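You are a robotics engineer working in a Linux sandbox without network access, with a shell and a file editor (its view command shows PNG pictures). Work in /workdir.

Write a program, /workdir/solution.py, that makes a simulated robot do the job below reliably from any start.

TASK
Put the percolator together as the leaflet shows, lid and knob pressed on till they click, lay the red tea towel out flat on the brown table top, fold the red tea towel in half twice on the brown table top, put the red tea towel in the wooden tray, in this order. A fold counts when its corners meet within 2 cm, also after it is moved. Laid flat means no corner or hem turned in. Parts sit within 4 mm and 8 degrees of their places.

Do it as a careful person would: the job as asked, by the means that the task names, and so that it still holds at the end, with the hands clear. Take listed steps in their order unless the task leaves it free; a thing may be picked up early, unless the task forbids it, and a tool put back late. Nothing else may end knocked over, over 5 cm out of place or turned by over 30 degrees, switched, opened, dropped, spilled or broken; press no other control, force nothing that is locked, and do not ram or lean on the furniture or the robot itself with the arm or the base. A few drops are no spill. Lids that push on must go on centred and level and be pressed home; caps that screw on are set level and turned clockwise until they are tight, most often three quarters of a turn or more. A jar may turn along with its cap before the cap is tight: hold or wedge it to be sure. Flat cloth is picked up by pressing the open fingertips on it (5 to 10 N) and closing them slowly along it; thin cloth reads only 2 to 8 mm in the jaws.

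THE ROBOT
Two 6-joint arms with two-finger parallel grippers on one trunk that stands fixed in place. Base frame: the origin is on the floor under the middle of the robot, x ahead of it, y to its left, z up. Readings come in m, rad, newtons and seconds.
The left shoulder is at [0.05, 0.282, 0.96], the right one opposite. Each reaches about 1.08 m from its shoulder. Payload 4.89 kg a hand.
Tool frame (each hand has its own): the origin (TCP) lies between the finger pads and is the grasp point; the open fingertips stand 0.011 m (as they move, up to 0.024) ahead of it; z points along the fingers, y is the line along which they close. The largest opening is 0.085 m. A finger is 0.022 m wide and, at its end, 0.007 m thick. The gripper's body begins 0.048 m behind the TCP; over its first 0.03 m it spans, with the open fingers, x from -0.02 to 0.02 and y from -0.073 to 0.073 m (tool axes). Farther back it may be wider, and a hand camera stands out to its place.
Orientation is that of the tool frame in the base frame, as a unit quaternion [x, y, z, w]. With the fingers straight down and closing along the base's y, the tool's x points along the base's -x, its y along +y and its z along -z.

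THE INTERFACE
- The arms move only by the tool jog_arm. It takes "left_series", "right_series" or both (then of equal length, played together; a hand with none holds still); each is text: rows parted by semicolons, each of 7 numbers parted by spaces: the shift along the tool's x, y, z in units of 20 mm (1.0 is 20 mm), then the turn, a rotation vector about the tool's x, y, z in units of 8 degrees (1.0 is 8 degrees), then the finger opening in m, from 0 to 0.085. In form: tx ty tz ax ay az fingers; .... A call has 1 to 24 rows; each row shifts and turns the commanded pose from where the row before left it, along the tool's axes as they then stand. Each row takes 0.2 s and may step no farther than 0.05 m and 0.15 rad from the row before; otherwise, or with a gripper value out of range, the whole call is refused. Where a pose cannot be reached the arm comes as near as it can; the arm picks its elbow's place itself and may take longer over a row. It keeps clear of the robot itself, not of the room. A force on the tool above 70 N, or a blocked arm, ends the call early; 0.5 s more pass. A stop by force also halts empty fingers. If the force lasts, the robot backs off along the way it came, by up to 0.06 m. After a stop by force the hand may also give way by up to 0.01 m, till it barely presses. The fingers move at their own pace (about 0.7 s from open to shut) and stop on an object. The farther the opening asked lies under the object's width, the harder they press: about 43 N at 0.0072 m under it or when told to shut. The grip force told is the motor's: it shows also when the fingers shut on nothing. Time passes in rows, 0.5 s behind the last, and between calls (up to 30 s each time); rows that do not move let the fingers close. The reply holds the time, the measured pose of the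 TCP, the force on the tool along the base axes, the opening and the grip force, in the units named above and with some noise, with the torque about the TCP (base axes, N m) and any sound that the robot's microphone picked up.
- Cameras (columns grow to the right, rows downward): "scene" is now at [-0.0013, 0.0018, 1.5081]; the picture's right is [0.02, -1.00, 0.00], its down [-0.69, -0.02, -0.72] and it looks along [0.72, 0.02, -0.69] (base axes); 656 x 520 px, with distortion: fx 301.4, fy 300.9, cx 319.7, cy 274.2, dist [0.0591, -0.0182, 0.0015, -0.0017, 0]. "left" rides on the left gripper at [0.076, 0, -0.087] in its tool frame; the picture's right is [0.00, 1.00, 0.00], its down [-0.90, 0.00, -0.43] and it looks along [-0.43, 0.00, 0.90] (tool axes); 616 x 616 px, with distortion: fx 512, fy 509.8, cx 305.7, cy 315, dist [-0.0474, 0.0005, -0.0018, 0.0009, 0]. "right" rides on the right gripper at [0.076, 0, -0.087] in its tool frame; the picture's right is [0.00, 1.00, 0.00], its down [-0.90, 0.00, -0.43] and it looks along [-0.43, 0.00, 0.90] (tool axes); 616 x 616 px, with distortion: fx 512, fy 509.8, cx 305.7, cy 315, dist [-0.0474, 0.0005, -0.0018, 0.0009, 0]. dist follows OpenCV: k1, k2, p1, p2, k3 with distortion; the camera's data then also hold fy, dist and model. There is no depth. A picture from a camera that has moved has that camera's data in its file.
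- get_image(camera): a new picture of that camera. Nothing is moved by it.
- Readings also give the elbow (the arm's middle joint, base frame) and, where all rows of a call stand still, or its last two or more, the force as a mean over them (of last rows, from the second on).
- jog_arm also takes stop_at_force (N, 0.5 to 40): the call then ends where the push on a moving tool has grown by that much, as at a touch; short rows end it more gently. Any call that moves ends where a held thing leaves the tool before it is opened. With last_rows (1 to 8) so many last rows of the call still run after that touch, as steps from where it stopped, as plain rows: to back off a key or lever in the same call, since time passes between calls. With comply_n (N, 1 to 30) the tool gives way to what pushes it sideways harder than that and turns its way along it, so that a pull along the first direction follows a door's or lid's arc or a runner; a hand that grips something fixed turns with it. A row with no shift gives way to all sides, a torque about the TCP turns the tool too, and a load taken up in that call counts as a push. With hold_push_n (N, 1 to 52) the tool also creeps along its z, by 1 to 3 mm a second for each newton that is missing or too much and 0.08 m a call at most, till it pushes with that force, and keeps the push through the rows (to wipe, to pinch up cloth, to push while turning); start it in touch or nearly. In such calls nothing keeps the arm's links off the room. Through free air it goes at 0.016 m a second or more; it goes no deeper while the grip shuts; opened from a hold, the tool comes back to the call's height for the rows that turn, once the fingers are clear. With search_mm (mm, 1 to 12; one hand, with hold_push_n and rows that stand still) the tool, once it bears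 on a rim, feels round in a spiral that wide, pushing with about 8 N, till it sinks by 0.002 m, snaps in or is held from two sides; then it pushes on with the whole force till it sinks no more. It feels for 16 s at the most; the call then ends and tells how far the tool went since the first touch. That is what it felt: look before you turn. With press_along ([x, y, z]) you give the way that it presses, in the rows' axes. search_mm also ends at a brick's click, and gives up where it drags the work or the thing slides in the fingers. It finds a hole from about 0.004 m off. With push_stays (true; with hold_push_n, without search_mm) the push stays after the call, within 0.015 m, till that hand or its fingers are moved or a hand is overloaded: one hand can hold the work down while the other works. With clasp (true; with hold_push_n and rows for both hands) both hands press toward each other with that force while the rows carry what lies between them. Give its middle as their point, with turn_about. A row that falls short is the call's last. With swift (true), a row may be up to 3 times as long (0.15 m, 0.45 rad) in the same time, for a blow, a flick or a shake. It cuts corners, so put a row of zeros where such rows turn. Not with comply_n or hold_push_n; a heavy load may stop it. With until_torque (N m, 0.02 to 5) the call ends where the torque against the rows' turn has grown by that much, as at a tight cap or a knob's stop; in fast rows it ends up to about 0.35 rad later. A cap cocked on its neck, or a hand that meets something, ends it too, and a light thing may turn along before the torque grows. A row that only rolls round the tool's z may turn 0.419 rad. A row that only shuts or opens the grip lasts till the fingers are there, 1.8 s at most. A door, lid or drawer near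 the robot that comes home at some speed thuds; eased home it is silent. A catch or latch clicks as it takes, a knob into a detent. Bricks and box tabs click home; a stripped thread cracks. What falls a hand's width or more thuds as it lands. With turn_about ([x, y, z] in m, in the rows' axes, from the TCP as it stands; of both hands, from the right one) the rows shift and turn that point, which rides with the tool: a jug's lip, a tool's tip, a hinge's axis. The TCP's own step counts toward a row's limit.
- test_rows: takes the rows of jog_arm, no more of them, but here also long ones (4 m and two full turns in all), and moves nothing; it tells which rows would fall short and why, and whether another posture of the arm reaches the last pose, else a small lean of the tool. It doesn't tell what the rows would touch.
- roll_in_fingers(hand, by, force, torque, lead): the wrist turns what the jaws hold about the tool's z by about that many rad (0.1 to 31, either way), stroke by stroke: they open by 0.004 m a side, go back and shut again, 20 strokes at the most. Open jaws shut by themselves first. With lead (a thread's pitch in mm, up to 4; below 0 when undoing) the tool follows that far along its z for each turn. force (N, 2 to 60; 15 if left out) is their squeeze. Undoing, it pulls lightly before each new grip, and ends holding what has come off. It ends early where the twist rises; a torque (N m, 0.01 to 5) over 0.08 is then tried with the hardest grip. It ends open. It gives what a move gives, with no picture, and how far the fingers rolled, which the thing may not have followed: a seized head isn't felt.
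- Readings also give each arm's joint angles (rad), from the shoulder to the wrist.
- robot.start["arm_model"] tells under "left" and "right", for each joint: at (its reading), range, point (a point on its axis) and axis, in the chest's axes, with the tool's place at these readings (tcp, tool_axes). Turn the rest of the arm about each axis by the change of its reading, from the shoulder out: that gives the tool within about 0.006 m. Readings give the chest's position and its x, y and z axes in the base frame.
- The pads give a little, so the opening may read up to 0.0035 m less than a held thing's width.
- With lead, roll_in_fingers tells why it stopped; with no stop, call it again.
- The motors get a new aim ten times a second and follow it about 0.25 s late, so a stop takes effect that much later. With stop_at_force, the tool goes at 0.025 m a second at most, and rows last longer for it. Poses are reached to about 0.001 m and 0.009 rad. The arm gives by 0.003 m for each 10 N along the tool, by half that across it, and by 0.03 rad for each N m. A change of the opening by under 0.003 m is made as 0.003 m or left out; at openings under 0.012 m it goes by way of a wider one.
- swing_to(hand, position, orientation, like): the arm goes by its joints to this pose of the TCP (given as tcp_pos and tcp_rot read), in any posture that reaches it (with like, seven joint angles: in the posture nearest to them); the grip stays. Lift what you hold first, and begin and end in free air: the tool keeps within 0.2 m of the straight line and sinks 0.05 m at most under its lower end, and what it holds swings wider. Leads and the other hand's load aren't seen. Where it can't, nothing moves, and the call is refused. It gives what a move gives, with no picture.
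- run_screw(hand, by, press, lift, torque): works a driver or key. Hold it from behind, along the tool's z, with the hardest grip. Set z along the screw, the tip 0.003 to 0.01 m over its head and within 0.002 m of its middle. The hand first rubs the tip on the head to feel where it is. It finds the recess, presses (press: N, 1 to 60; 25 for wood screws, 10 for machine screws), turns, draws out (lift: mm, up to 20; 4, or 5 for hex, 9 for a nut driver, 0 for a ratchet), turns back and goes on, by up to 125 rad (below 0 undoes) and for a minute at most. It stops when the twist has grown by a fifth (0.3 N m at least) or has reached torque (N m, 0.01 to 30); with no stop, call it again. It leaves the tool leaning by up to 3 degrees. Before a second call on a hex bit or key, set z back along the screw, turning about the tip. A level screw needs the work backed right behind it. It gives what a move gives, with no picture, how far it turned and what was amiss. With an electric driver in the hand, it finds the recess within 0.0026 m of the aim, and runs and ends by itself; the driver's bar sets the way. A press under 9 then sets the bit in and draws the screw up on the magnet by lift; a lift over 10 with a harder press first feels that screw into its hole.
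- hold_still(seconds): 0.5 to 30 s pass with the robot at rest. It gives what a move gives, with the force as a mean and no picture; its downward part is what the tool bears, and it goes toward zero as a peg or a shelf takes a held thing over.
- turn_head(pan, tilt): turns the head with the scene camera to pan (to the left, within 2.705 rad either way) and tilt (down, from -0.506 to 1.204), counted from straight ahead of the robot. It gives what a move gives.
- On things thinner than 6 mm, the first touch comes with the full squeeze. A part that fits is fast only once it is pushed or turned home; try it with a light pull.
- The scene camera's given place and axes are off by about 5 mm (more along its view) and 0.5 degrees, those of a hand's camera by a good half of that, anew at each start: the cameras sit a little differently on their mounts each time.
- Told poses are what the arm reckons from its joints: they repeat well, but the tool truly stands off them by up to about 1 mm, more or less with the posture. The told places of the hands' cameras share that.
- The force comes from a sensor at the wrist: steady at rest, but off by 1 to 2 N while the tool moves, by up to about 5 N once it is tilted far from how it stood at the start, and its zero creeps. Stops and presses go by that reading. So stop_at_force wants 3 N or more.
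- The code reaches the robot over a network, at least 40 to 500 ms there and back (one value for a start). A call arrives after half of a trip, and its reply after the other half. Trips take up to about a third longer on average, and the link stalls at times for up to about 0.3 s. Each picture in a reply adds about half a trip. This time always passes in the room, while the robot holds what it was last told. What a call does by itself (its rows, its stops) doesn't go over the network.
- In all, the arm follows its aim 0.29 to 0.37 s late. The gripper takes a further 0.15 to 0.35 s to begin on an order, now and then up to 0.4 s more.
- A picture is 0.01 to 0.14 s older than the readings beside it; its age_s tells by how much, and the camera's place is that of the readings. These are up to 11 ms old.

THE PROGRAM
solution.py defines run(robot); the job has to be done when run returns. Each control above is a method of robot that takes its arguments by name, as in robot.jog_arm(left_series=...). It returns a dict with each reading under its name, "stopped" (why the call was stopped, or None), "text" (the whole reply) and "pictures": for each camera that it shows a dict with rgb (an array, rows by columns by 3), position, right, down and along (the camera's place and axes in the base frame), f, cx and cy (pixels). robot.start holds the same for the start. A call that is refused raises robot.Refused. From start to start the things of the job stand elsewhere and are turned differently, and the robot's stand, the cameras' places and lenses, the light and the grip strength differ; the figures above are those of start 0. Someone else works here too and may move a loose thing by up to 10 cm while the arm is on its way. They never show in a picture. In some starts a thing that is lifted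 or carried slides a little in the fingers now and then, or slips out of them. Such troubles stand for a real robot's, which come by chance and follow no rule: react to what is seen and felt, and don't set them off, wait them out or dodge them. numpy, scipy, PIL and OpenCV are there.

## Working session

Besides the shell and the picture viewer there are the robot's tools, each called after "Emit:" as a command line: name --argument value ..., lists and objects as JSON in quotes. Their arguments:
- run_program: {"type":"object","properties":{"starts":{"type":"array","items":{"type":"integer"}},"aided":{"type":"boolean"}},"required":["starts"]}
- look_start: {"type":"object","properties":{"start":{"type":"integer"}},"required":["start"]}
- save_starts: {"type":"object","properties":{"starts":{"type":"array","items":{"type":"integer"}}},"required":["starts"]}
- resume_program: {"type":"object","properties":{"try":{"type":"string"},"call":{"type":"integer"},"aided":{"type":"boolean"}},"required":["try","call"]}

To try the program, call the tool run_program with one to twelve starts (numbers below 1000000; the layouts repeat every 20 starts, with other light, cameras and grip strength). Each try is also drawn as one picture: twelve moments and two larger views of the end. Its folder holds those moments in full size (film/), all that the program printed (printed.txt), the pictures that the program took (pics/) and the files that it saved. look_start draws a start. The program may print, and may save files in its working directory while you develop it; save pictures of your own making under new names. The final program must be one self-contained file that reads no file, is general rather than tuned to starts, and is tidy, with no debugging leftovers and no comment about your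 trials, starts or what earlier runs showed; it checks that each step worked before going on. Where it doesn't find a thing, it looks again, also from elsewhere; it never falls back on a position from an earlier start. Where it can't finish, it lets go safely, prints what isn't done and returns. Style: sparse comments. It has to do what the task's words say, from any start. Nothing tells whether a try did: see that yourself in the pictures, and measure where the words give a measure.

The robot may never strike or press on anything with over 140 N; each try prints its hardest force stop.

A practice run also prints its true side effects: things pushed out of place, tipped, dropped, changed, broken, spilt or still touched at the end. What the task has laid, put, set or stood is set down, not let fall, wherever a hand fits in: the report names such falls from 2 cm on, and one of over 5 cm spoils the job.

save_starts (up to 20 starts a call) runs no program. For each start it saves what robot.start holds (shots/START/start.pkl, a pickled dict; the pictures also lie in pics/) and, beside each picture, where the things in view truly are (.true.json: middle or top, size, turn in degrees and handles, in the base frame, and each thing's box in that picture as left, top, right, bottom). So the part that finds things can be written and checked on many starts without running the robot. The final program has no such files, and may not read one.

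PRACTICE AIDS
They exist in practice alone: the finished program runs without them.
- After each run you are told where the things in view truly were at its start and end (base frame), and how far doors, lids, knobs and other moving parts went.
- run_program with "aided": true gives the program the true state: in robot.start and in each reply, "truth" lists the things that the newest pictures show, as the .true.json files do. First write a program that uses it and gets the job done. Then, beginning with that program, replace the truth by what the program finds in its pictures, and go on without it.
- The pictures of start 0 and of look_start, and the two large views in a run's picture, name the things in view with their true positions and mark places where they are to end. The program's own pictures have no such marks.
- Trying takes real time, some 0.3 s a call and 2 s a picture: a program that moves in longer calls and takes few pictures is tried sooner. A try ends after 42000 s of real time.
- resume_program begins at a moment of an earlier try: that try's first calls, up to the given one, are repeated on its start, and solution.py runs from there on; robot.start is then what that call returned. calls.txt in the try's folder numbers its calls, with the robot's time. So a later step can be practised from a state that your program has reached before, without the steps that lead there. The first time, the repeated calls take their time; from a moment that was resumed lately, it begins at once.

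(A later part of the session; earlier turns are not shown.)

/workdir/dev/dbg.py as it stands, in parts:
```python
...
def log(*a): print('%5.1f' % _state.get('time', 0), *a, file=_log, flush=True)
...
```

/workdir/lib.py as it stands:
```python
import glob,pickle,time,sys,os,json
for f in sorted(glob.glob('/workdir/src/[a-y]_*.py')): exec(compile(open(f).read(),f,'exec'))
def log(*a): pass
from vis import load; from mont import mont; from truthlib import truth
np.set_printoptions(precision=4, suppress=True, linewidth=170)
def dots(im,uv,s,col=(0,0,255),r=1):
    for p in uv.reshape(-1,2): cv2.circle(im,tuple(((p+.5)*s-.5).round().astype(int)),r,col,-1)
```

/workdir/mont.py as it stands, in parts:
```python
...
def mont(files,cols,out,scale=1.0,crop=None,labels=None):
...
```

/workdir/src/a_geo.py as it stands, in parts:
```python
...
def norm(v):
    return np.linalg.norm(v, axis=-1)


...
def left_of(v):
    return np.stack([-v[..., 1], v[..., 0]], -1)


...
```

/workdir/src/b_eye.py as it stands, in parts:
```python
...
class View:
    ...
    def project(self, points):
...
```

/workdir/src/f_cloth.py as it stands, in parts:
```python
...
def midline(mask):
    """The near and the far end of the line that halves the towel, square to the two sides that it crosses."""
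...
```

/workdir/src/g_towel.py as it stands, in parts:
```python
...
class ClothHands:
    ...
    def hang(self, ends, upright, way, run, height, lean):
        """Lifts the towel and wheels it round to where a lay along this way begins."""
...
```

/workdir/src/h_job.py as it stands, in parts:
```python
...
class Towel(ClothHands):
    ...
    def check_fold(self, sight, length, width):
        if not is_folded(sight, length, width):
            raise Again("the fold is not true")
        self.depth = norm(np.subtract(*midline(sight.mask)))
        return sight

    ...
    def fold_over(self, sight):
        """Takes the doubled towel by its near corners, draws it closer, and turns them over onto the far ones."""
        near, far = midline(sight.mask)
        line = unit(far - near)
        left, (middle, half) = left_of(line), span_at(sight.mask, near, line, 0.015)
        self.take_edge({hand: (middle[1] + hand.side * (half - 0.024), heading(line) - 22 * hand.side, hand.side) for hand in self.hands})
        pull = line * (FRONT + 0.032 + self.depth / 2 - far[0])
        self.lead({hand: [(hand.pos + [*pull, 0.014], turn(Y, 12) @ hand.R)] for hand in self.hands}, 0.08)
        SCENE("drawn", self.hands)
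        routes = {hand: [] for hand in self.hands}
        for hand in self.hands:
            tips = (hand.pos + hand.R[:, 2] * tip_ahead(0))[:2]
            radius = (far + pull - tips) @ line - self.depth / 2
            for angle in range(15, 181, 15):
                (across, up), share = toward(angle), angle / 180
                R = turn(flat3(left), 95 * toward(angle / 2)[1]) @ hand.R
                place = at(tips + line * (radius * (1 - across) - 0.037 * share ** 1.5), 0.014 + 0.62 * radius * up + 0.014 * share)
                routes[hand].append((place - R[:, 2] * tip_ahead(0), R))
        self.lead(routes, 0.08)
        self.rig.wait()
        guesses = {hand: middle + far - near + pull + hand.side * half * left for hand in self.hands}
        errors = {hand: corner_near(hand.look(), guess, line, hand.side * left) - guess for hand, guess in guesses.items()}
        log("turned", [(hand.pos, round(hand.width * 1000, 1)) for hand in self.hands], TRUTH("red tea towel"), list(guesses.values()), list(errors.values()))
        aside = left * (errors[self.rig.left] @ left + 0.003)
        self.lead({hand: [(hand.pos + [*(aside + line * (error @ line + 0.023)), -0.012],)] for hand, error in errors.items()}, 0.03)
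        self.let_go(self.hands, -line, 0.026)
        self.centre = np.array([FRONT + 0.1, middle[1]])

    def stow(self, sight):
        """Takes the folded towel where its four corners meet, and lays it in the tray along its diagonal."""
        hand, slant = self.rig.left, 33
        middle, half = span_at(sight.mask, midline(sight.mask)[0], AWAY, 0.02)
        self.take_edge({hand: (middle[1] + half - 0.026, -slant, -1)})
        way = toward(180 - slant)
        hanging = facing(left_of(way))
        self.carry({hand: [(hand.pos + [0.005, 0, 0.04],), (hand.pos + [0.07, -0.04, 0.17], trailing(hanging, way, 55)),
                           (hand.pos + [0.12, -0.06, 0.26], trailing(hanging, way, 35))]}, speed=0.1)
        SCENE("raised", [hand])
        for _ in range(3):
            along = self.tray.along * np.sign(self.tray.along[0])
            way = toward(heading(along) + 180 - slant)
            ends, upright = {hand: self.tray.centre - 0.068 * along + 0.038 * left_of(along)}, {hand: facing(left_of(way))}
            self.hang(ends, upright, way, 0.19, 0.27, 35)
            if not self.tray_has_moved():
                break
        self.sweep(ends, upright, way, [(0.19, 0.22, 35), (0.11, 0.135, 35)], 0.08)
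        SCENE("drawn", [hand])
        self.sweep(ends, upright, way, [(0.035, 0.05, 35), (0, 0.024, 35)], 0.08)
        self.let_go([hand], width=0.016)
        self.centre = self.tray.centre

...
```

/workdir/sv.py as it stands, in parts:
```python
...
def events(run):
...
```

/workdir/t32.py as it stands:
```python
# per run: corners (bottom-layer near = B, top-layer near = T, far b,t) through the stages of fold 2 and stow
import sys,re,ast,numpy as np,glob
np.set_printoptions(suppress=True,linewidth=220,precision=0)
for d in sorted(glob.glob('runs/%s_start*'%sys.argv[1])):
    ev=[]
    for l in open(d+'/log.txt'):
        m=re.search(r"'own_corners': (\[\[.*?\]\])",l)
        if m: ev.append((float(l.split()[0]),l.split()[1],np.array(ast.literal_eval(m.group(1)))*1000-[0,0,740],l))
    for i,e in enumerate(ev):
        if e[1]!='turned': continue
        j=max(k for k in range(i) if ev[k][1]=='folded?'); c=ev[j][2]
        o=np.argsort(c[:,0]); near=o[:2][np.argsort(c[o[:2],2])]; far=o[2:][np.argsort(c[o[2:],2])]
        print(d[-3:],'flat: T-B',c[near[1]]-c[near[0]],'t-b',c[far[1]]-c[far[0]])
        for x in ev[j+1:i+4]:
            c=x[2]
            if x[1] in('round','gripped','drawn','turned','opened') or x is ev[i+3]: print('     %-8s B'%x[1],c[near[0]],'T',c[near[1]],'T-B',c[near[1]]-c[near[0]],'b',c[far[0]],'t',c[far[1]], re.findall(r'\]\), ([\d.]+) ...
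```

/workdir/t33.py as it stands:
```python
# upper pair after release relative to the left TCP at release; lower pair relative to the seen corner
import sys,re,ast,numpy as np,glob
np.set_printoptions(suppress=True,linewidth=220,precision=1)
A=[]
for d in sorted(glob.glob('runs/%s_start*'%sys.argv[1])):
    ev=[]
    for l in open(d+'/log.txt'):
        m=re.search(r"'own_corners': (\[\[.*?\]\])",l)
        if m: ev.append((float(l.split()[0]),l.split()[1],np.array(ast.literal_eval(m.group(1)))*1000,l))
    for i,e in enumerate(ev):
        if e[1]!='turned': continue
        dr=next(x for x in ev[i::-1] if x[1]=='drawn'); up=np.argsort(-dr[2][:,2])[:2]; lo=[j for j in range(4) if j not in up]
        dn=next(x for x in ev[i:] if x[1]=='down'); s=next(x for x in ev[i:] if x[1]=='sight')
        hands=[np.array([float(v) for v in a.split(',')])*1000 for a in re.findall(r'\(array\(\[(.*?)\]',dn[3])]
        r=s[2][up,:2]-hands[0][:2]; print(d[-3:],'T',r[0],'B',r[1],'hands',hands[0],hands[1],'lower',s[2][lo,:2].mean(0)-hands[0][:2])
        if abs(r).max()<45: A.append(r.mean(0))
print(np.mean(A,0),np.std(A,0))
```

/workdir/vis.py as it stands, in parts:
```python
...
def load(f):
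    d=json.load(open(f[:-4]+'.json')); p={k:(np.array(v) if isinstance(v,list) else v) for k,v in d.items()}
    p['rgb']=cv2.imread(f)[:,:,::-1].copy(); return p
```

```bash
cd /workdir && python3 t25.py 043 && python3 t33.py 043 && python3 t32.py 043 | grep -v "drawn\|opened" | cut -c1-160
```

```text
136 D=25 | rel ( -3   0 z15) (-164 -125 z 7) | swiv ( -6   1 z17) (-167 -113 z14)
137 D=25 | rel ( -5  -1 z 4) (-10  -2 z 6) | swiv ( -6   0 z 4) (-12   0 z 6) | tray ( -8  -4 z 8) (-14  -5 z10) max 16
138 D=26 | rel ( -3   4 z 3) ( -7   0 z12) | swiv ( -3   4 z 2) ( -9   0 z12) | tray ( -3   7 z12) (-11   4 z18) max 19
139 D=23 | rel ( -5   2 z13) ( -7   2 z10) | swiv ( -5   2 z13) ( -7   2 z10) | tray ( -8   0 z17) ( -8  -1 z16) max 15
140 D=29 | rel (-10   3 z 6) (-12   1 z 4) | swiv (-12   3 z 5) (-13   1 z 4) | tray (-17   0 z10) (-16   0 z 8) max 21
141 D=28 | rel ( -3   3 z11) ( -2   0 z11) | swiv ( -6   5 z11) ( -4   0 z12) | tray ( -9   2 z15) ( -3  -2 z18) max 14
142 D=29 | rel (-10   4 z10) (-10   6 z 6) | swiv (-12   4 z 9) (-10   7 z 6) | tray (-14   2 z12) (-10   6 z10) max 17
143 D=32 | rel (-10   5 z 6) (-14   1 z 4) | swiv (-11   5 z 6) (-14   1 z 4) | tray (-15   2 z12) (-14   0 z11) max 17
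144 D=26 | rel ( -6   1 z 7) ( -7   2 z 6) | swiv ( -8   2 z 7) ( -8   3 z 5) | tray (-10  -1 z13) ( -8   0 z12) max 13
145 D=27 | rel ( -5   0 z 6) ( -8   0 z 7) | swiv ( -5  -1 z 6) (-10   1 z 6) | tray ( -6  -2 z12) (-12  -2 z13) max 17
146 D=28 | rel ( -5   2 z 4) ( -9   2 z 6) | swiv ( -5   3 z 3) (-10   3 z 6) | tray ( -6   0 z 8) (-12   0 z10) max 14
147 D=26 | rel ( -5   4 z13) ( -6   1 z10) | swiv ( -5   5 z11) ( -6   2 z 9) | tray ( -9   3 z13) ( -7   1 z11) max 12
136 T [13.   7.1] B [15.   9.1] hands [737.   70.9 772.8] [ 734.1 -106.3  773.6] lower [-65.  -55.9]
137 T [16.3  8.7] B [11.3  7.7] hands [739.7  81.3 773.5] [751.8 -98.5 775.6] lower [21.3  9.7]
138 T [14.7 12.8] B [10.7  7.8] hands [748.3  76.2 773.6] [ 749.8 -101.2  773.1] lower [18.2  8.3]
139 T [10.1 11.4] B [ 8.1 11.4] hands [750.9  74.6 774.8] [747.  -99.8 775.8] lower [15.1  8.9]
140 T [ 5.2 13.1] B [ 3.2 11.1] hands [754.8  67.9 774.3] [ 747.6 -107.3  774.6] lower [15.7 10.1]
141 T [6.6 8.7] B [ 5.6 12.7] hands [753.4  75.3 773.9] [ 746.8 -100.6  774.9] lower [8.6 9.2]
142 T [ 8.3 10.3] B [ 8.3 12.3] hands [748.7  73.7 774.3] [ 748.7 -105.9  774.8] lower [18.8  6.3]
143 T [12.4 14.9] B [ 8.4 10.9] hands [749.6  72.1 775.6] [ 748.2 -103.6  774.7] lower [22.4  9.4]
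144 T [11.2 10.9] B [10.2 11.9] hands [753.8  69.1 775.8] [ 749.1 -107.6  775.8] lower [17.7  9.4]
145 T [11.8  9.4] B [ 8.8 10.4] hands [752.2  67.6 774. ] [ 752.2 -109.5  774.2] lower [16.8  9.9]
146 T [ 8.7 13.3] B [ 4.7 13.3] hands [750.3  71.7 774.1] [ 748.1 -105.5  774.9] lower [13.7 11.3]
147 T [10.4 12.4] B [9.4 9.4] hands [750.6  70.6 775.1] [ 750.4 -105.6  774.3] lower [15.4  8.4]
[ 9.7 10.9] [2.9 1.5]
136 flat: T-B [0. 1. 2.] t-b [-2.  3.  1.]
     round    B [590.  78. -33.] T [581.  78. -26.] T-B [-9.  0.  7.] b [841.  87.   1.] t [838.  89.   3.] ['84.7', '85.3']
     gripped  B [577.  64. -10.] T [592.  65.   6.] T-B [15.  1. 16.] b [836.  83.   1.] t [833.  85.   3.] ['2.7', '3.7']
     turned   B [590. -50.   8.] T [713.  67.  28.] T-B [123. 117.  20.] b [752.  78.   1.] t [749.  80.   2.] ['2.7', '3.1']
     sight    B [589. -47.   7.] T [750.  78.  15.] T-B [161. 125.   8.] b [755.  77.   1.] t [752.  80.   4.] []
137 flat: T-B [0. 2. 1.] t-b [-1.  8.  2.]
     round    B [575.  76.  -8.] T [575.  78.  -6.] T-B [0. 2. 2.] b [851.  87.   1.] t [849.  95.   3.] ['85.1', '85.1']
     gripped  B [573.  75.  12.] T [573.  77.  14.] T-B [0. 2. 2.] b [849.  86.   1.] t [848.  93.   3.] ['2.3', '2.3']
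     turned   B [731.  80.  45.] T [730.  83.  42.] T-B [-1.  3. -3.] b [756.  84.   1.] t [755.  90.   2.] ['2.3', '2.3']
     sight    B [751.  89.   6.] T [756.  90.   4.] T-B [ 5.  1. -2.] b [761.  88.   1.] t [761.  94.   2.] []
138 flat: T-B [-4.  4. 12.] t-b [ 5. -6.  0.]
     round    B [579.  76. -10.] T [576.  81. -10.] T-B [-3.  5.  0.] b [847.  84.   1.] t [851.  78.   1.] ['85.2', '85.2']
     gripped  B [576.  76.  11.] T [572.  81.  14.] T-B [-4.  5.  3.] b [844.  84.   1.] t [849.  78.   1.] ['2.4', '2.4']
     turned   B [732.  76.  43.] T [733.  81.  43.] T-B [1. 5. 0.] b [757.  84.   1.] t [761.  79.   1.] ['2.4', '2.4']
     sight    B [759.  84.  12.] T [763.  89.   3.] T-B [ 4.  5. -9.] b [765.  87.   1.] t [768.  82.   1.] []
139 flat: T-B [ 7. -1.  2.] t-b [3. 3. 1.]
     round    B [578.  79. -10.] T [582.  78.  -2.] T-B [ 4. -1.  8.] b [851.  85.   1.] t [854.  88.   2.] ['85.2', '85.2']
     gripped  B [574.  79.  12.] T [580.  80.  12.] T-B [6. 1. 0.] b [849.  85.   1.] t [852.  88.   2.] ['2.4', '2.4']
     turned   B [737.  80.  45.] T [733.  81.  37.] T-B [-4.  1. -8.] b [758.  82.   1.] t [761.  84.   3.] ['2.4', '2.4']
     sight    B [761.  86.  13.] T [759.  86.  10.] T-B [-2.  0. -3.] b [764.  83.   1.] t [768.  84.   3.] []
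140 flat: T-B [ 8. -1.  1.] t-b [6. 2. 2.]
     round    B [576.  79.  -4.] T [583.  77.   4.] T-B [ 7. -2.  8.] b [853.  82.   1.] t [859.  83.   3.] ['85.1', '85.1']
     gripped  B [576.  79.  11.] T [582.  77.  11.] T-B [ 6. -2.  0.] b [851.  81.   1.] t [856.  82.   3.] ['2.6', '2.6']
     turned   B [735.  79.  42.] T [730.  77.  33.] T-B [-5. -2. -9.] b [761.  77.   1.] t [768.  78.   3.] ['2.6', '2.6']
     sight    B [760.  81.   6.] T [758.  79.   4.] T-B [-2. -2. -2.] b [767.  77.   1.] t [774.  79.   3.] []
141 flat: T-B [ 6. -3.  2.] t-b [4. 7. 1.]
     round    B [583.  80. -13.] T [584.  78.  -5.] T-B [ 1. -2.  8.] b [851.  80.   1.] t [855.  86.   2.] ['85.2', '84.8']
     gripped  B [577.  81.  12.] T [579.  79.  12.] T-B [ 2. -2.  0.] b [849.  79.   1.] t [853.  85.   2.] ['2.9', '2.4']
     turned   B [733.  80.  41.] T [732.  79.  37.] T-B [-1. -1. -4.] b [761.  79.   1.] t [764.  85.   2.] ['3.2', '2.4']
     sight    B [759.  88.  11.] T [760.  84.  11.] T-B [ 1. -4.  0.] b [760.  82.   1.] t [764.  87.   2.] []
142 flat: T-B [2. 2. 1.] t-b [-1. -1.  2.]
     round    B [581.  80.  -8.] T [581.  82.  -5.] T-B [0. 2. 3.] b [853.  82.   1.] t [852.  81.   3.] ['85.2', '85.2']
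     gripped  B [577.  80.  11.] T [579.  83.  12.] T-B [2. 3. 1.] b [851.  82.   1.] t [850.  81.   3.] ['2.4', '2.4']
     turned   B [731.  81.  42.] T [730.  84.  37.] T-B [-1.  3. -5.] b [763.  80.   1.] t [761.  80.   3.] ['2.4', '2.4']
     sight    B [757.  84.  10.] T [757.  86.   6.] T-B [ 0.  2. -4.] b [768.  80.   1.] t [767.  80.   3.] []
143 flat: T-B [11.  1.  1.] t-b [5. 4. 1.]
     round    B [576.  79.  -9.] T [583.  76.  -1.] T-B [ 7. -3.  8.] b [850.  81.   1.] t [853.  84.   2.] ['85.1', '85.1']
     gripped  B [573.  80.  13.] T [581.  76.  11.] T-B [ 8. -4. -2.] b [849.  81.   1.] t [852.  84.   2.] ['2.3', '2.3']
     turned   B [733.  80.  46.] T [727.  77.  36.] T-B [ -6.  -3. -10.] b [762.  80.   1.] t [765.  83.   2.] ['2.3', '2.3']
     sight    B [762.  87.   6.] T [758.  83.   4.] T-B [-4. -4. -2.] b [770.  80.   1.] t [774.  83.   4.] []
144 flat: T-B [7. 2. 1.] t-b [5. 2. 1.]
     round    B [579.  76.  -9.] T [584.  78.  -2.] T-B [5. 2. 7.] b [853.  81.   1.] t [858.  82.   3.] ['85.1', '85.1']
     gripped  B [575.  76.  12.] T [581.  78.  11.] T-B [ 6.  2. -1.] b [850.  80.   1.] t [854.  81.   3.] ['2.2', '2.2']
     turned   B [737.  75.  46.] T [733.  77.  38.] T-B [-4.  2. -8.] b [761.  78.   1.] t [765.  78.   2.] ['2.2', '2.2']
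     sight    B [765.  80.   7.] T [764.  81.   6.] T-B [-1.  1. -1.] b [769.  78.   1.] t [774.  79.   2.] []
145 flat: T-B [-1. -2.  1.] t-b [-9.  2.  8.]
     round    B [581.  79.  -8.] T [578.  77.  -4.] T-B [-3. -2.  4.] b [856.  79.   1.] t [847.  82.  11.] ['85.2', '85.2']
     gripped  B [577.  79.  11.] T [576.  77.  12.] T-B [-1. -2.  1.] b [854.  78.   1.] t [845.  80.  11.] ['2.4', '2.8']
     turned   B [730.  79.  39.] T [731.  76.  39.] T-B [ 1. -3.  0.] b [765.  78.   1.] t [756.  81.  10.] ['2.4', '2.4']
     sight    B [761.  78.   7.] T [764.  77.   6.] T-B [ 3. -1. -1.] b [772.  76.   1.] t [766.  79.   4.] []
146 flat: T-B [2. 1. 1.] t-b [1. 1. 2.]
     round    B [578.  77.  -4.] T [579.  78.   1.] T-B [1. 1. 5.] b [853.  83.   1.] t [855.  84.   3.] ['84.8', '85.2']
     gripped  B [576.  78.  11.] T [577.  79.  12.] T-B [1. 1. 1.] b [850.  82.   1.] t [852.  83.   3.] ['2.4', '2.4']
     turned   B [732.  78.  40.] T [731.  80.  37.] T-B [-1.  2. -3.] b [761.  80.   1.] t [762.  81.   3.] ['2.4', '2.4']
     sight    B [755.  85.   6.] T [759.  85.   4.] T-B [ 4.  0. -2.] b [763.  82.   1.] t [765.  84.   3.] []
147 flat: T-B [ 5. -2.  2.] t-b [ 2. -1.  4.]
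     round    B [578.  81.  -6.] T [583.  79.  -2.] T-B [ 5. -2.  4.] b [854.  82.   1.] t [855.  81.   5.] ['85.2', '85.2']
     gripped  B [575.  82.  11.] T [579.  80.  11.] T-B [ 4. -2.  0.] b [850.  81.   1.] t [852.  81.   5.] ['2.4', '2.8']
     turned   B [734.  82.  43.] T [731.  80.  37.] T-B [-3. -2. -6.] b [760.  80.   1.] t [762.  79.   5.] ['2.4', '2.4']
     sight    B [761.  83.  13.] T [760.  80.  10.] T-B [-1. -3. -3.] b [765.  79.   1.] t [767.  79.   5.] []
```

```bash
cd /workdir && grep -h "folded?\|edge?\|swivel?\|stroked\|sight\|round\|gripped\|AGAIN" runs/043_start136/log.txt | tail -22 | cut -c1-330; cat > t34.py <<'EOF'
import sys,re,ast,numpy as np,glob
np.set_printoptions(suppress=True,linewidth=220,precision=1)
for d in sorted(glob.glob('runs/%s_start*'%sys.argv[1])):
    ev=[]
    for l in open(d+'/log.txt'):
        m=re.search(r"'own_corners': (\[\[.*?\]\])",l)
        if m: ev.append((float(l.split()[0]),l.split()[1],np.array(ast.literal_eval(m.group(1)))*1000,l))
    for i,e in enumerate(ev):
        if e[1]!='turned': continue
        dr=ev[i-1]; lo=np.argsort(-dr[2][:,0])[:2]; dn=ev[i+1]; s=ev[i+3]
        H=lambda x:np.array([[float(v) for v in a.split(',')] for a in re.findall(r'\(array\(\[(.*?)\]',x[3])])*1000
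        ge=np.array([[float(v) for v in a.split(',')] for a in re.findall(r'array\(\[(.*?)\]',e[3].split('}')[1])])*1000
        f=lambda x:x[2][lo,0].mean()
        print(d[-3:],'gripped %.0f drawn %.0f turned %.0f slid %.0f %.0f'%(f(ev[i-2]),f(dr),f(e),f(dn)-f(e),f(s)-f(dn)),'travel',(H(dn)-H(e))[:,0],'err',ge[2:].ravel(),'seen-true',(ge[0]+ge[2])-e[2][lo,:2].mean(0))
EOF
python3 t34.py 043
```

```text
858.7 sight True [ 0.7712 -0.0214] [([0.663, -0.152], 90, np.float64(0.72)), ([0.924, -0.094], 91, np.float64(0.68)), ([0.619, 0.051], 94, np.float64(0.62)), ([0.887, 0.102], 84, np.float64(0.44))] {'own_corners': [[0.887, 0.099, 0.741], [0.617, 0.05, 0.741], [0.618, 0.05, 0.743], [0.884, 0.102, 0.742]], 'lies_open': 0.49, 'top_
858.7 swivel? -12.552506440616412
869.9 stroked [(array([ 0.7717, -0.0202,  0.7564]), 75.5, array([-1., -1.,  7.]))] {'own_corners': [[0.9, 0.087, 0.741], [0.63, 0.066, 0.741], [0.631, 0.067, 0.743], [0.898, 0.09, 0.742]], 'lies_open': 0.48, 'top_z': 0.757} MEET [  2   4 268 269 270 271]
875.9 sight True [ 0.7745 -0.0216] [([0.654, -0.139], 88, np.float64(0.71)), ([0.902, 0.089], 90, np.float64(0.64)), ([0.911, -0.122], 88, np.float64(0.63)), ([0.631, 0.067], 93, np.float64(0.63))] {'own_corners': [[0.902, 0.087, 0.741], [0.63, 0.066, 0.741], [0.63, 0.067, 0.743], [0.9, 0.09, 0.742]], 'lies_open': 0.49, 'top_z':
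875.9 swivel? -3.9372270532516325
875.9 folded? [-3.9941  3.5974] 0.958 ('W', array([208., 204., 209.]), 'D', array([272., 271., 264.])) {'own_corners': [[0.902, 0.087, 0.741], [0.63, 0.066, 0.741], [0.63, 0.067, 0.743], [0.9, 0.09, 0.742]], 'lies_open': 0.49, 'top_z': 0.757} MEET [  2   4 271 271 273 273]
875.9 edge? [ 0.6393 -0.0324] 4.527134619201755
888.5 stroked [(array([ 0.6271, -0.0213,  0.7566]), 75.1, array([1., 0., 5.]))] {'own_corners': [[0.849, 0.089, 0.741], [0.575, 0.077, 0.73], [0.575, 0.078, 0.735], [0.846, 0.092, 0.743]], 'lies_open': 0.51, 'top_z': 0.748} MEET [  5   5 271 272 274 274]
894.6 sight True [ 0.7305 -0.0179] [([0.856, -0.118], 90, np.float64(0.68)), ([0.849, 0.091], 86, np.float64(0.56))] {'own_corners': [[0.848, 0.089, 0.741], [0.577, 0.077, 0.725], [0.577, 0.078, 0.728], [0.846, 0.092, 0.743]], 'lies_open': 0.5, 'top_z': 0.748}
894.6 edge? [ 0.5833 -0.0209] 1.1669278593192616
905.7 stroked [(array([ 0.6265, -0.0202,  0.7568]), 75.1, array([0., 1., 3.]))] {'own_corners': [[0.841, 0.087, 0.741], [0.587, 0.077, 0.708], [0.579, 0.078, 0.715], [0.838, 0.089, 0.743]], 'lies_open': 0.49, 'top_z': 0.748} MEET [  4  11 254 256 261 263]
911.7 sight True [ 0.7266 -0.0191] [([0.847, -0.121], 90, np.float64(0.69)), ([0.842, 0.089], 85, np.float64(0.52))] {'own_corners': [[0.841, 0.087, 0.741], [0.59, 0.078, 0.707], [0.581, 0.078, 0.714], [0.838, 0.089, 0.743]], 'lies_open': 0.48, 'top_z': 0.748}
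911.7 edge? [ 0.5753 -0.0213] 0.847679107514708
926.1 round [(array([0.5935, 0.058 , 0.7456]), 84.7, array([-2.,  1.,  1.])), (array([ 0.5929, -0.1013,  0.7468]), 85.3, array([-1.,  1.,  2.]))] {'own_corners': [[0.841, 0.087, 0.741], [0.59, 0.078, 0.707], [0.581, 0.078, 0.714], [0.838, 0.089, 0.743]], 'lies_open': 0.48, 'top_z': 0.748} MEET [  4  11 251 253 259 262]
932.2 gripped [(array([0.5714, 0.0662, 0.7522]), 2.7, array([-2.,  1.,  1.])), (array([ 0.5713, -0.1104,  0.7516]), 3.7, array([-0.,  1.,  3.]))] {'own_corners': [[0.836, 0.083, 0.741], [0.577, 0.064, 0.73], [0.592, 0.065, 0.746], [0.833, 0.085, 0.743]], 'lies_open': 0.49, 'top_z': 0.757} MEET [  4  22 242 245 257 260]
958.5 sight True [ 0.6859 -0.0213] [([0.624, -0.124], 94, np.float64(0.57)), ([0.756, 0.078], 102, np.float64(0.4)), ([0.619, 0.082], 118, np.float64(-1.01)), ([0.76, -0.119], 121, np.float64(-1.4)), ([0.746, -0.131], 128, np.float64(-2.04))] {'own_corners': [[0.755, 0.077, 0.741], [0.589, -0.047, 0.747], [0.75, 0.078, 0.755], [
958.5 swivel? 90.0
974.3 stroked [(array([ 0.7371, -0.0207,  0.7582]), 75.1, array([-2.,  0.,  7.]))] {'own_corners': [[0.65, 0.051, 0.741], [0.762, -0.11, 0.755], [0.648, 0.039, 0.759], [0.648, 0.05, 0.742]], 'lies_open': 0.27, 'top_z': 0.763} MEET [  2  20  22 188 197 197]
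979.8 sight True [ 0.7396 -0.0272] [([0.649, 0.05], 97, np.float64(0.55)), ([0.634, -0.09], 100, np.float64(0.14)), ([0.847, -0.088], 75, np.float64(-0.25)), ([0.843, 0.048], 102, np.float64(-0.63)), ([0.766, -0.118], 118, np.float64(-0.96))] {'own_corners': [[0.648, 0.051, 0.741], [0.76, -0.117, 0.754], [0.646, 0.044, 0.757], [
979.8 swivel? 1.5343343854007117
979.8 folded? [ 2.6385 29.6361] 0.857 ('W', array([145., 160., 136.]), 'D', array([203., 205., 193.])) {'own_corners': [[0.648, 0.051, 0.741], [0.76, -0.117, 0.754], [0.646, 0.044, 0.757], [0.646, 0.049, 0.742]], 'lies_open': 0.28, 'top_z': 0.762} MEET [  3  16  18 197 202 202]
979.8 AGAIN (whole) the fold is not true
136 gripped 834 drawn 752 turned 750 slid 4 -1 travel [11.4  3.2] err [-12.   -1.2 -19.9  -8.3] seen-true [3.1 4. ]
137 gripped 848 drawn 758 turned 756 slid 6 0 travel [ 8.9 12.5] err [-12.7   6.2  -9.8  13.3] seen-true [1.  5.9]
138 gripped 846 drawn 758 turned 759 slid 8 0 travel [14.9 16.4] err [-7.5  6.5 -6.   0. ] seen-true [4.3 6.7]
139 gripped 850 drawn 760 turned 760 slid 7 -0 travel [14.7  9.3] err [ -8.5   4.5 -13.   -1.5] seen-true [4.9 3. ]
140 gripped 854 drawn 764 turned 764 slid 8 -2 travel [19.4 13. ] err [ -4.    0.  -10.   -4.4] seen-true [6.  1.7]
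141 gripped 851 drawn 762 turned 762 slid 0 -1 travel [18.6 12.6] err [-5.   6.  -9.5 -1. ] seen-true [4.8 5.8]
142 gripped 850 drawn 762 turned 762 slid 7 -2 travel [15.5 13.9] err [-7.5 -1.  -8.5 -5.5] seen-true [0.6 4.9]
143 gripped 850 drawn 764 turned 764 slid 9 -0 travel [18.1 15.2] err [-5.   3.5 -7.5 -1.5] seen-true [4.7 2.7]
144 gripped 852 drawn 762 turned 763 slid 8 0 travel [17.  14.7] err [-5.5  1.5 -8.  -3.9] seen-true [3.8 3.9]
145 gripped 850 drawn 762 turned 760 slid 7 2 travel [18.9 18.8] err [-4.  -3.5 -3.5  3. ] seen-true [4.8 0.5]
146 gripped 851 drawn 762 turned 762 slid 4 -2 travel [16.3 12.7] err [ -7.    2.  -10.5  -2.1] seen-true [3.2 3.1]
147 gripped 851 drawn 761 turned 761 slid 7 -2 travel [15.6 14.6] err [-7.5 -2.  -8.  -5.5] seen-true [1.7 2.7]
```

```bash
cd /workdir && python3 - <<'EOF'
s=open('src/h_job.py').read()
def rep(a,b):
    global s
    assert s.count(a)==1,(s.count(a),a)
    s=s.replace(a,b)
rep("0.037 * share ** 1.5","0.026 * share ** 1.5")
rep("error @ line + 0.023","error @ line + 0.018")
rep("self.depth = norm(np.subtract(*midline(sight.mask)))","self.depth = max(norm(np.subtract(*midline(sight.mask))), length)")
open('src/h_job.py','w').write(s)
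EOF
cat t23.py; python3 t23.py $(ls runs | grep 043_ | tail -11)
```

```text
# t23.py RUN...: plan crops (2 px/mm) after fold 2, before the stow and in the tray
exec(open('sv.py').read().split("if __name__")[0])
ims=[];labels=[]
def crop(run,f,K,h):
    v=view_of(run,f); s=see_towel([v],h); c=s.centre
    r,q=np.mgrid[0:520,0:400]; P=np.dstack([c[0]-(r-260)/2000,c[1]-(q-200)/2000,np.full(r.shape,TABLE+h)])
    im=cv2.remap(v.rgb,v.project(P).astype(np.float32),None,cv2.INTER_CUBIC)[...,::-1].copy()
    for k in K if K is not None else []: cv2.circle(im,(int(200-(k[1]-c[1])*2000),int(260-(k[0]-c[0])*2000)),3,(255,0,0),-1)
    cv2.line(im,(10,510),(50,510),(255,255,255),3)
    return im
for run in sys.argv[1:]:
    ev=events(run); turned=False
    for i,e in enumerate(ev):
        if e['what']=='turned': turned=True
        if e['what']=='round': turned=False
        if turned and e['what']=='sight' and len(e['pics'])>1:
            if ev[i+2]['what']=='folded?' or ev[i+1]['what']=='folded?' or '-a' in run: ims.append(crop(run,e['pics'][-1],e['K'],0.003)); labels.append('%s %.0f'%(run[-3:],e['t']))
        if e['what']=='stowed?':
            ims.append(crop(run,next(x['pics'][-1] for x in ev[i::-1] if x['pics']),ev[i+1]['K'],0.012)); labels.append('%s tray'%run[-3:])
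cols=4 if len(ims)<9 else 6; mont(ims,cols,'v/a.png',1600/cols/400,labels=labels)
```

View /workdir/v/a.png

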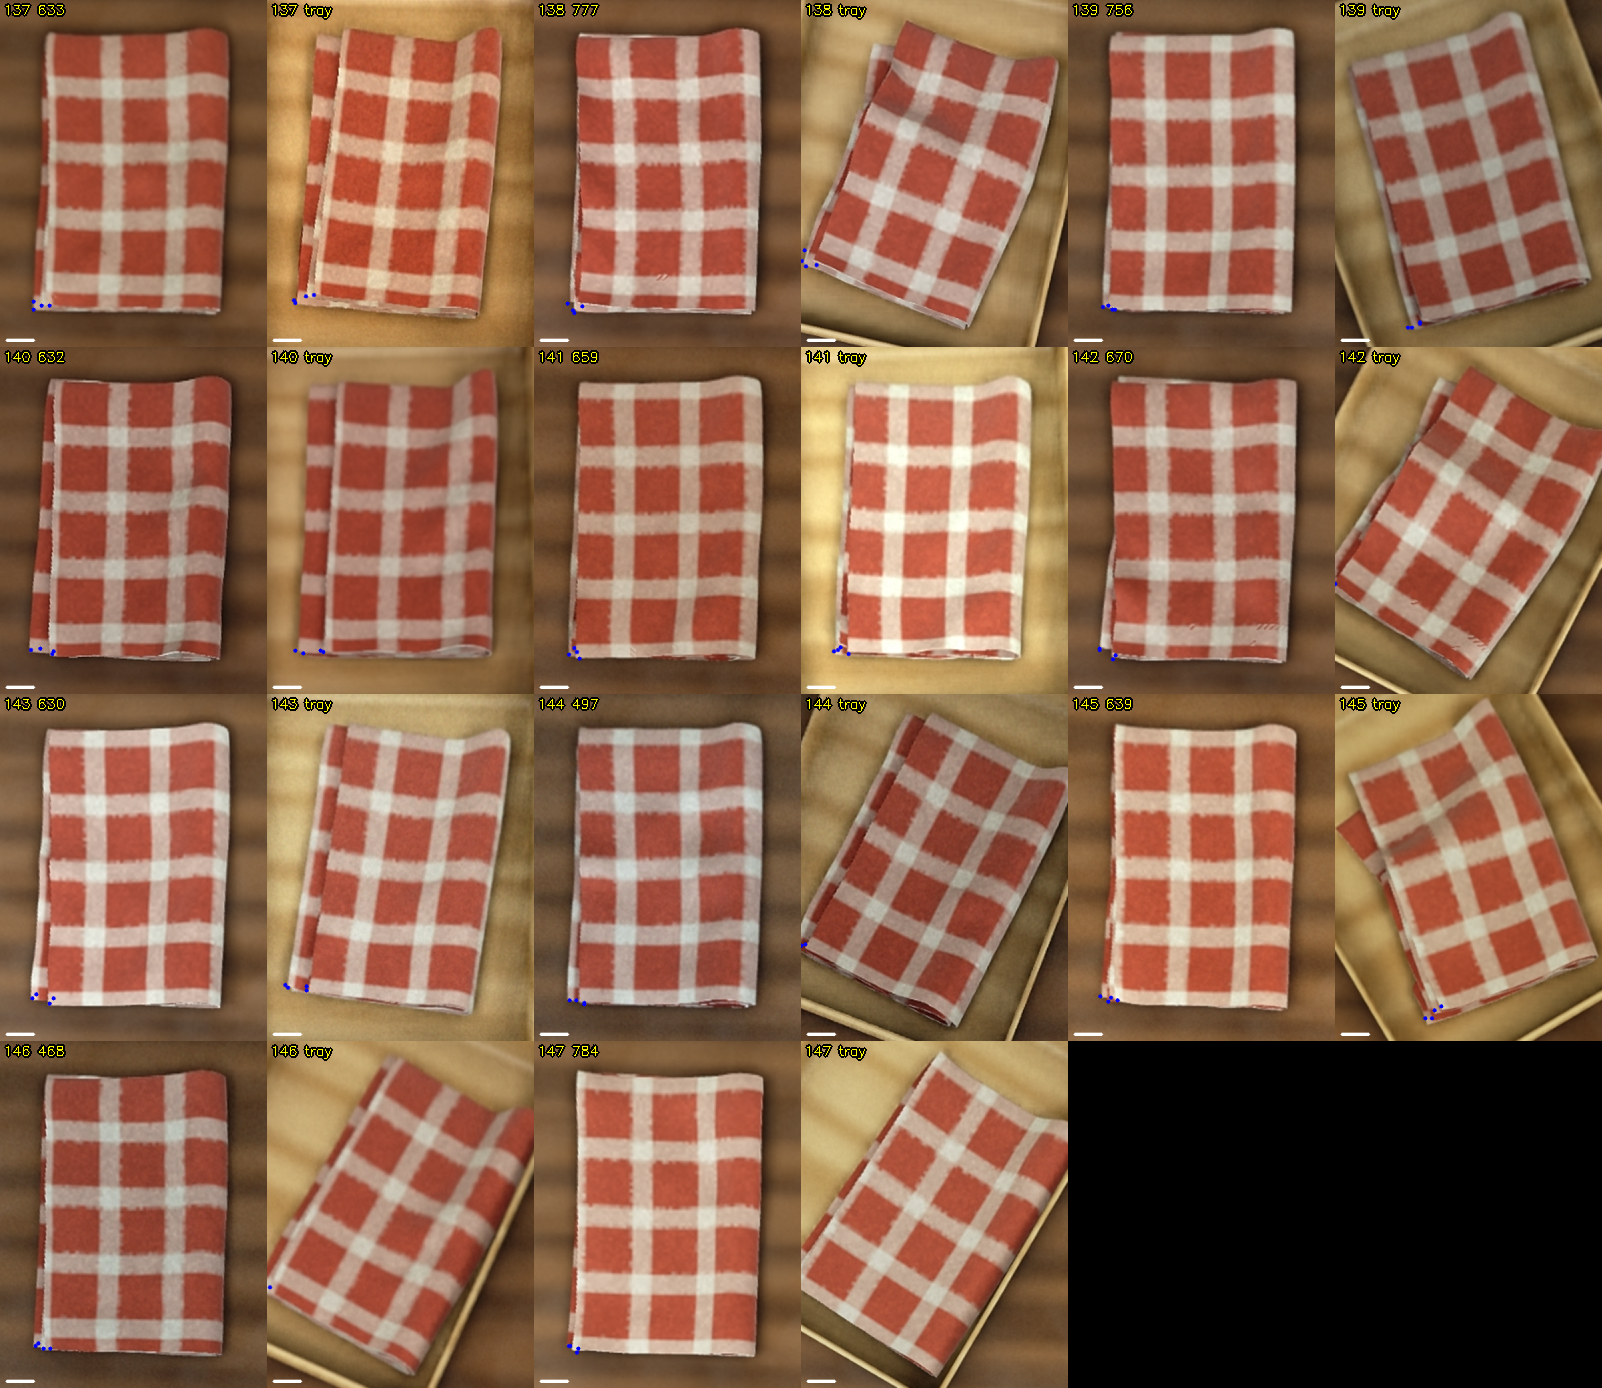

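```bash
cd /workdir && cat > t35.py <<'EOF'
# t35.py RUN...: scene crops of the stow (raised, hung, drawn) and the hand view at release
exec(open('sv.py').read().split("if __name__")[0])
ims=[];labels=[]
for run in sys.argv[1:]:
    ev=events(run); i=max(k for k,e in enumerate(ev) if e['what']=='raised')
    for e in ev[i:]:
        if e['what'] in('raised','hung','drawn'):
            f=e['pics'][-1]; v=View(load(f)); c=v.project(e['K'].mean(0)+[0.03,0,-0.08]).astype(int)
            im=np.pad(cv2.imread(f),((100,100),(100,100),(0,0)))[c[1]+100-55:c[1]+100+55,c[0]+100-55:c[0]+100+55]
            ims.append(cv2.resize(im,(400,400),interpolation=cv2.INTER_CUBIC)); labels.append(run[-3:]+' '+e['what'])
        if e['what']=='down': ims.append(cv2.resize(cv2.imread(e['pics'][-1]),(400,400))); labels.append('down'); break
mont(ims,4,'v/a.png',0.9,labels=labels)
EOF
python3 t35.py 043_start145 043_start138 043_start137 043_start141
```

```text
(no output)
```

View /workdir/v/a.png

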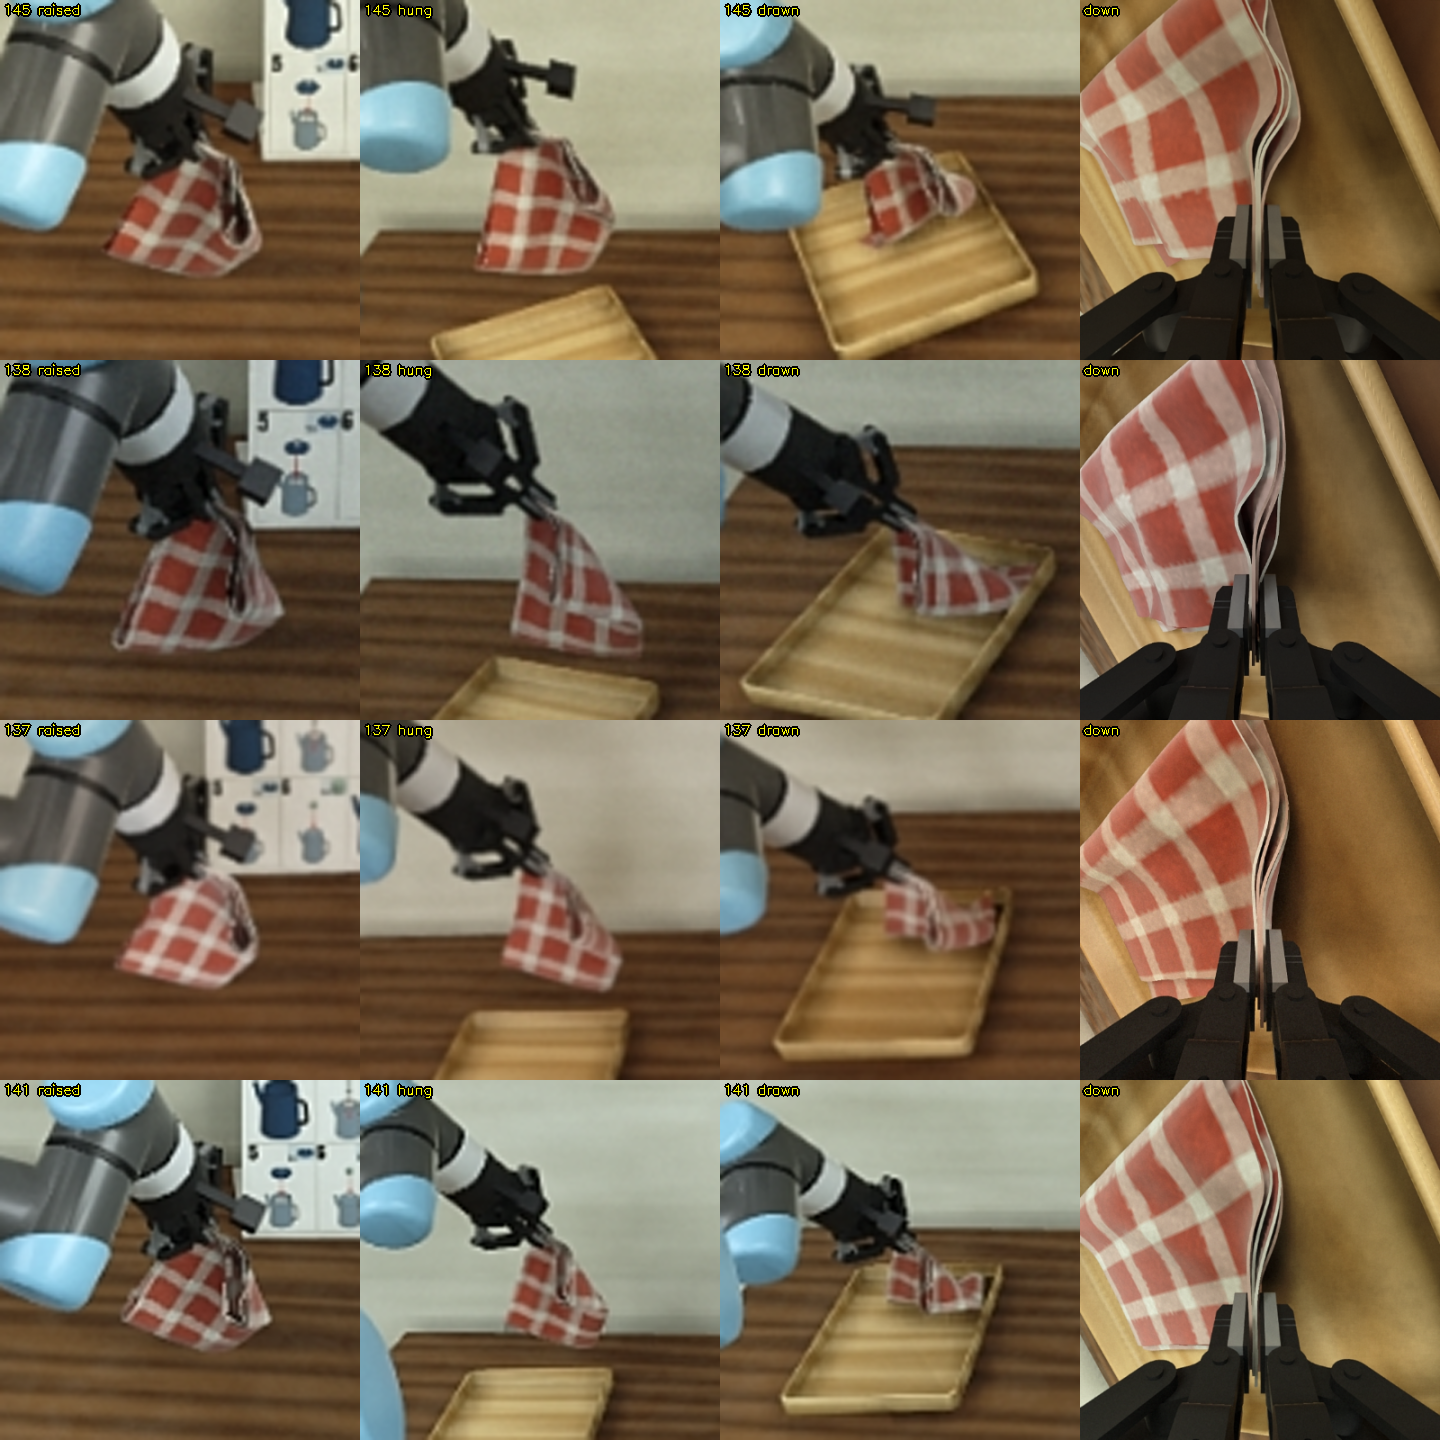

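```bash
cd /workdir && python3 - <<'EOF'
s=open('src/h_job.py').read()
def rep(a,b):
    global s
    assert s.count(a)==1,(s.count(a),a)
    s=s.replace(a,b)
rep("self.tray.centre - 0.068 * along + 0.038 * left_of(along)","self.tray.centre - 0.077 * along + 0.045 * left_of(along)")
rep("self.hang(ends, upright, way, 0.19, 0.27, 35)","self.hang(ends, upright, way, 0.225, 0.27, 35)")
rep("[(0.19, 0.22, 35), (0.11, 0.135, 35)], 0.08)","[(0.225, 0.22, 35), (0.165, 0.16, 35), (0.075, 0.11, 35)], 0.08)")
rep("[(0.035, 0.05, 35), (0, 0.024, 35)], 0.08)","[(0.025, 0.055, 35), (0, 0.024, 35)], 0.08)")
open('src/h_job.py','w').write(s)
EOF
ONLY="stow" python3 fake.py 0 1 2 3 4 5 6 7 8 9 10 11 12 13 14 15 16 17 18 19 2>&1 | cut -c1-200; for d in runs/04[23]_start*; do grep -h "thud\|left the\|slip" $d/log.txt | awk -v d=$d '$1<330{print d, $0}' | cut -c1-200; done
```

```text
0 stow None t=30 (0.015, 'left', [0.749, 0.506, 0.788], -122) gap (0.285, 20, 5, 16) 0 [] []
1 stow None t=31 (0.015, 'left', [0.835, 0.53, 0.788], -120) gap (0.285, 20, 5, 16) 0 [] []
2 stow None t=30 (0.015, 'left', [0.791, 0.537, 0.788], -151) gap (0.285, 20, 5, 16) 0 [] []
3 stow None t=30 (0.015, 'left', [0.799, 0.413, 0.788], -125) gap (0.285, 20, 5, 16) 0 [] []
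4 stow None t=30 (0.015, 'left', [0.85, 0.485, 0.788], -144) gap (0.285, 20, 5, 16) 0 [] []
5 stow None t=31 (0.015, 'left', [0.756, 0.424, 0.788], -92) gap (0.285, 20, 5, 16) 0 [] []
6 stow None t=30 (0.015, 'left', [0.88, 0.579, 0.788], -148) gap (0.285, 20, 5, 16) 0 [] []
7 stow None t=30 (0.015, 'left', [0.801, 0.518, 0.788], -153) gap (0.285, 20, 5, 16) 0 [] []
8 stow None t=31 (0.015, 'left', [0.836, 0.492, 0.788], -105) gap (0.285, 20, 5, 16) 0 [] []
9 stow None t=30 (0.015, 'left', [0.777, 0.384, 0.788], -122) gap (0.285, 20, 5, 16) 0 [] []
10 stow None t=30 (0.015, 'left', [0.884, 0.501, 0.788], -152) gap (0.285, 20, 5, 16) 0 [] []
11 stow None t=31 (0.015, 'left', [0.724, 0.506, 0.788], -103) gap (0.285, 20, 5, 16) 0 [] []
12 stow None t=31 (0.015, 'left', [0.835, 0.436, 0.788], -96) gap (0.285, 20, 5, 16) 0 [] []
13 stow None t=30 (0.015, 'left', [0.765, 0.546, 0.788], -148) gap (0.285, 20, 5, 16) 0 [] []
14 stow None t=30 (0.015, 'left', [0.761, 0.44, 0.788], -131) gap (0.285, 20, 5, 16) 0 [] []
15 stow None t=30 (0.015, 'left', [0.71, 0.478, 0.788], -119) gap (0.285, 20, 5, 16) 0 [] []
16 stow None t=30 (0.015, 'left', [0.791, 0.371, 0.788], -97) gap (0.285, 20, 5, 16) 0 [] []
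17 stow None t=30 (0.015, 'left', [0.735, 0.456, 0.788], -124) gap (0.285, 20, 5, 16) 0 [] []
18 stow None t=30 (0.015, 'left', [0.76, 0.533, 0.788], -136) gap (0.285, 20, 5, 16) 0 [] []
19 stow None t=32 (0.015, 'left', [0.798, 0.544, 0.788], -102) gap (0.285, 20, 5, 16) 0 [] []
runs/042_start125  30.7   !! 21 ['stopped in row 5 (right hand): the held thing left the tool; the commanded pose is now the measured one']
runs/042_start132 170.0 AGAIN the towel slipped
runs/042_start133 116.2   !! 74 ['stopped in row 5 (right hand): the held thing left the tool; the commanded pose is now the measured one']
runs/042_start135 123.3   !! 78 ['stopped in row 5 (right hand): the held thing left the tool; the commanded pose is now the measured one']
runs/042_start135 138.5   !! 89 ['heard: thud', 'stopped in row 8 (right hand): the held thing left the tool; the commanded pose is now the measured one']
runs/043_start138  89.0   !! 54 ['stopped in row 5 (right hand): the held thing left the tool; the commanded pose is now the measured one']
runs/043_start142  39.9   !! 20 ['stopped in row 6 (right hand): the held thing left the tool; the commanded pose is now the measured one']
```

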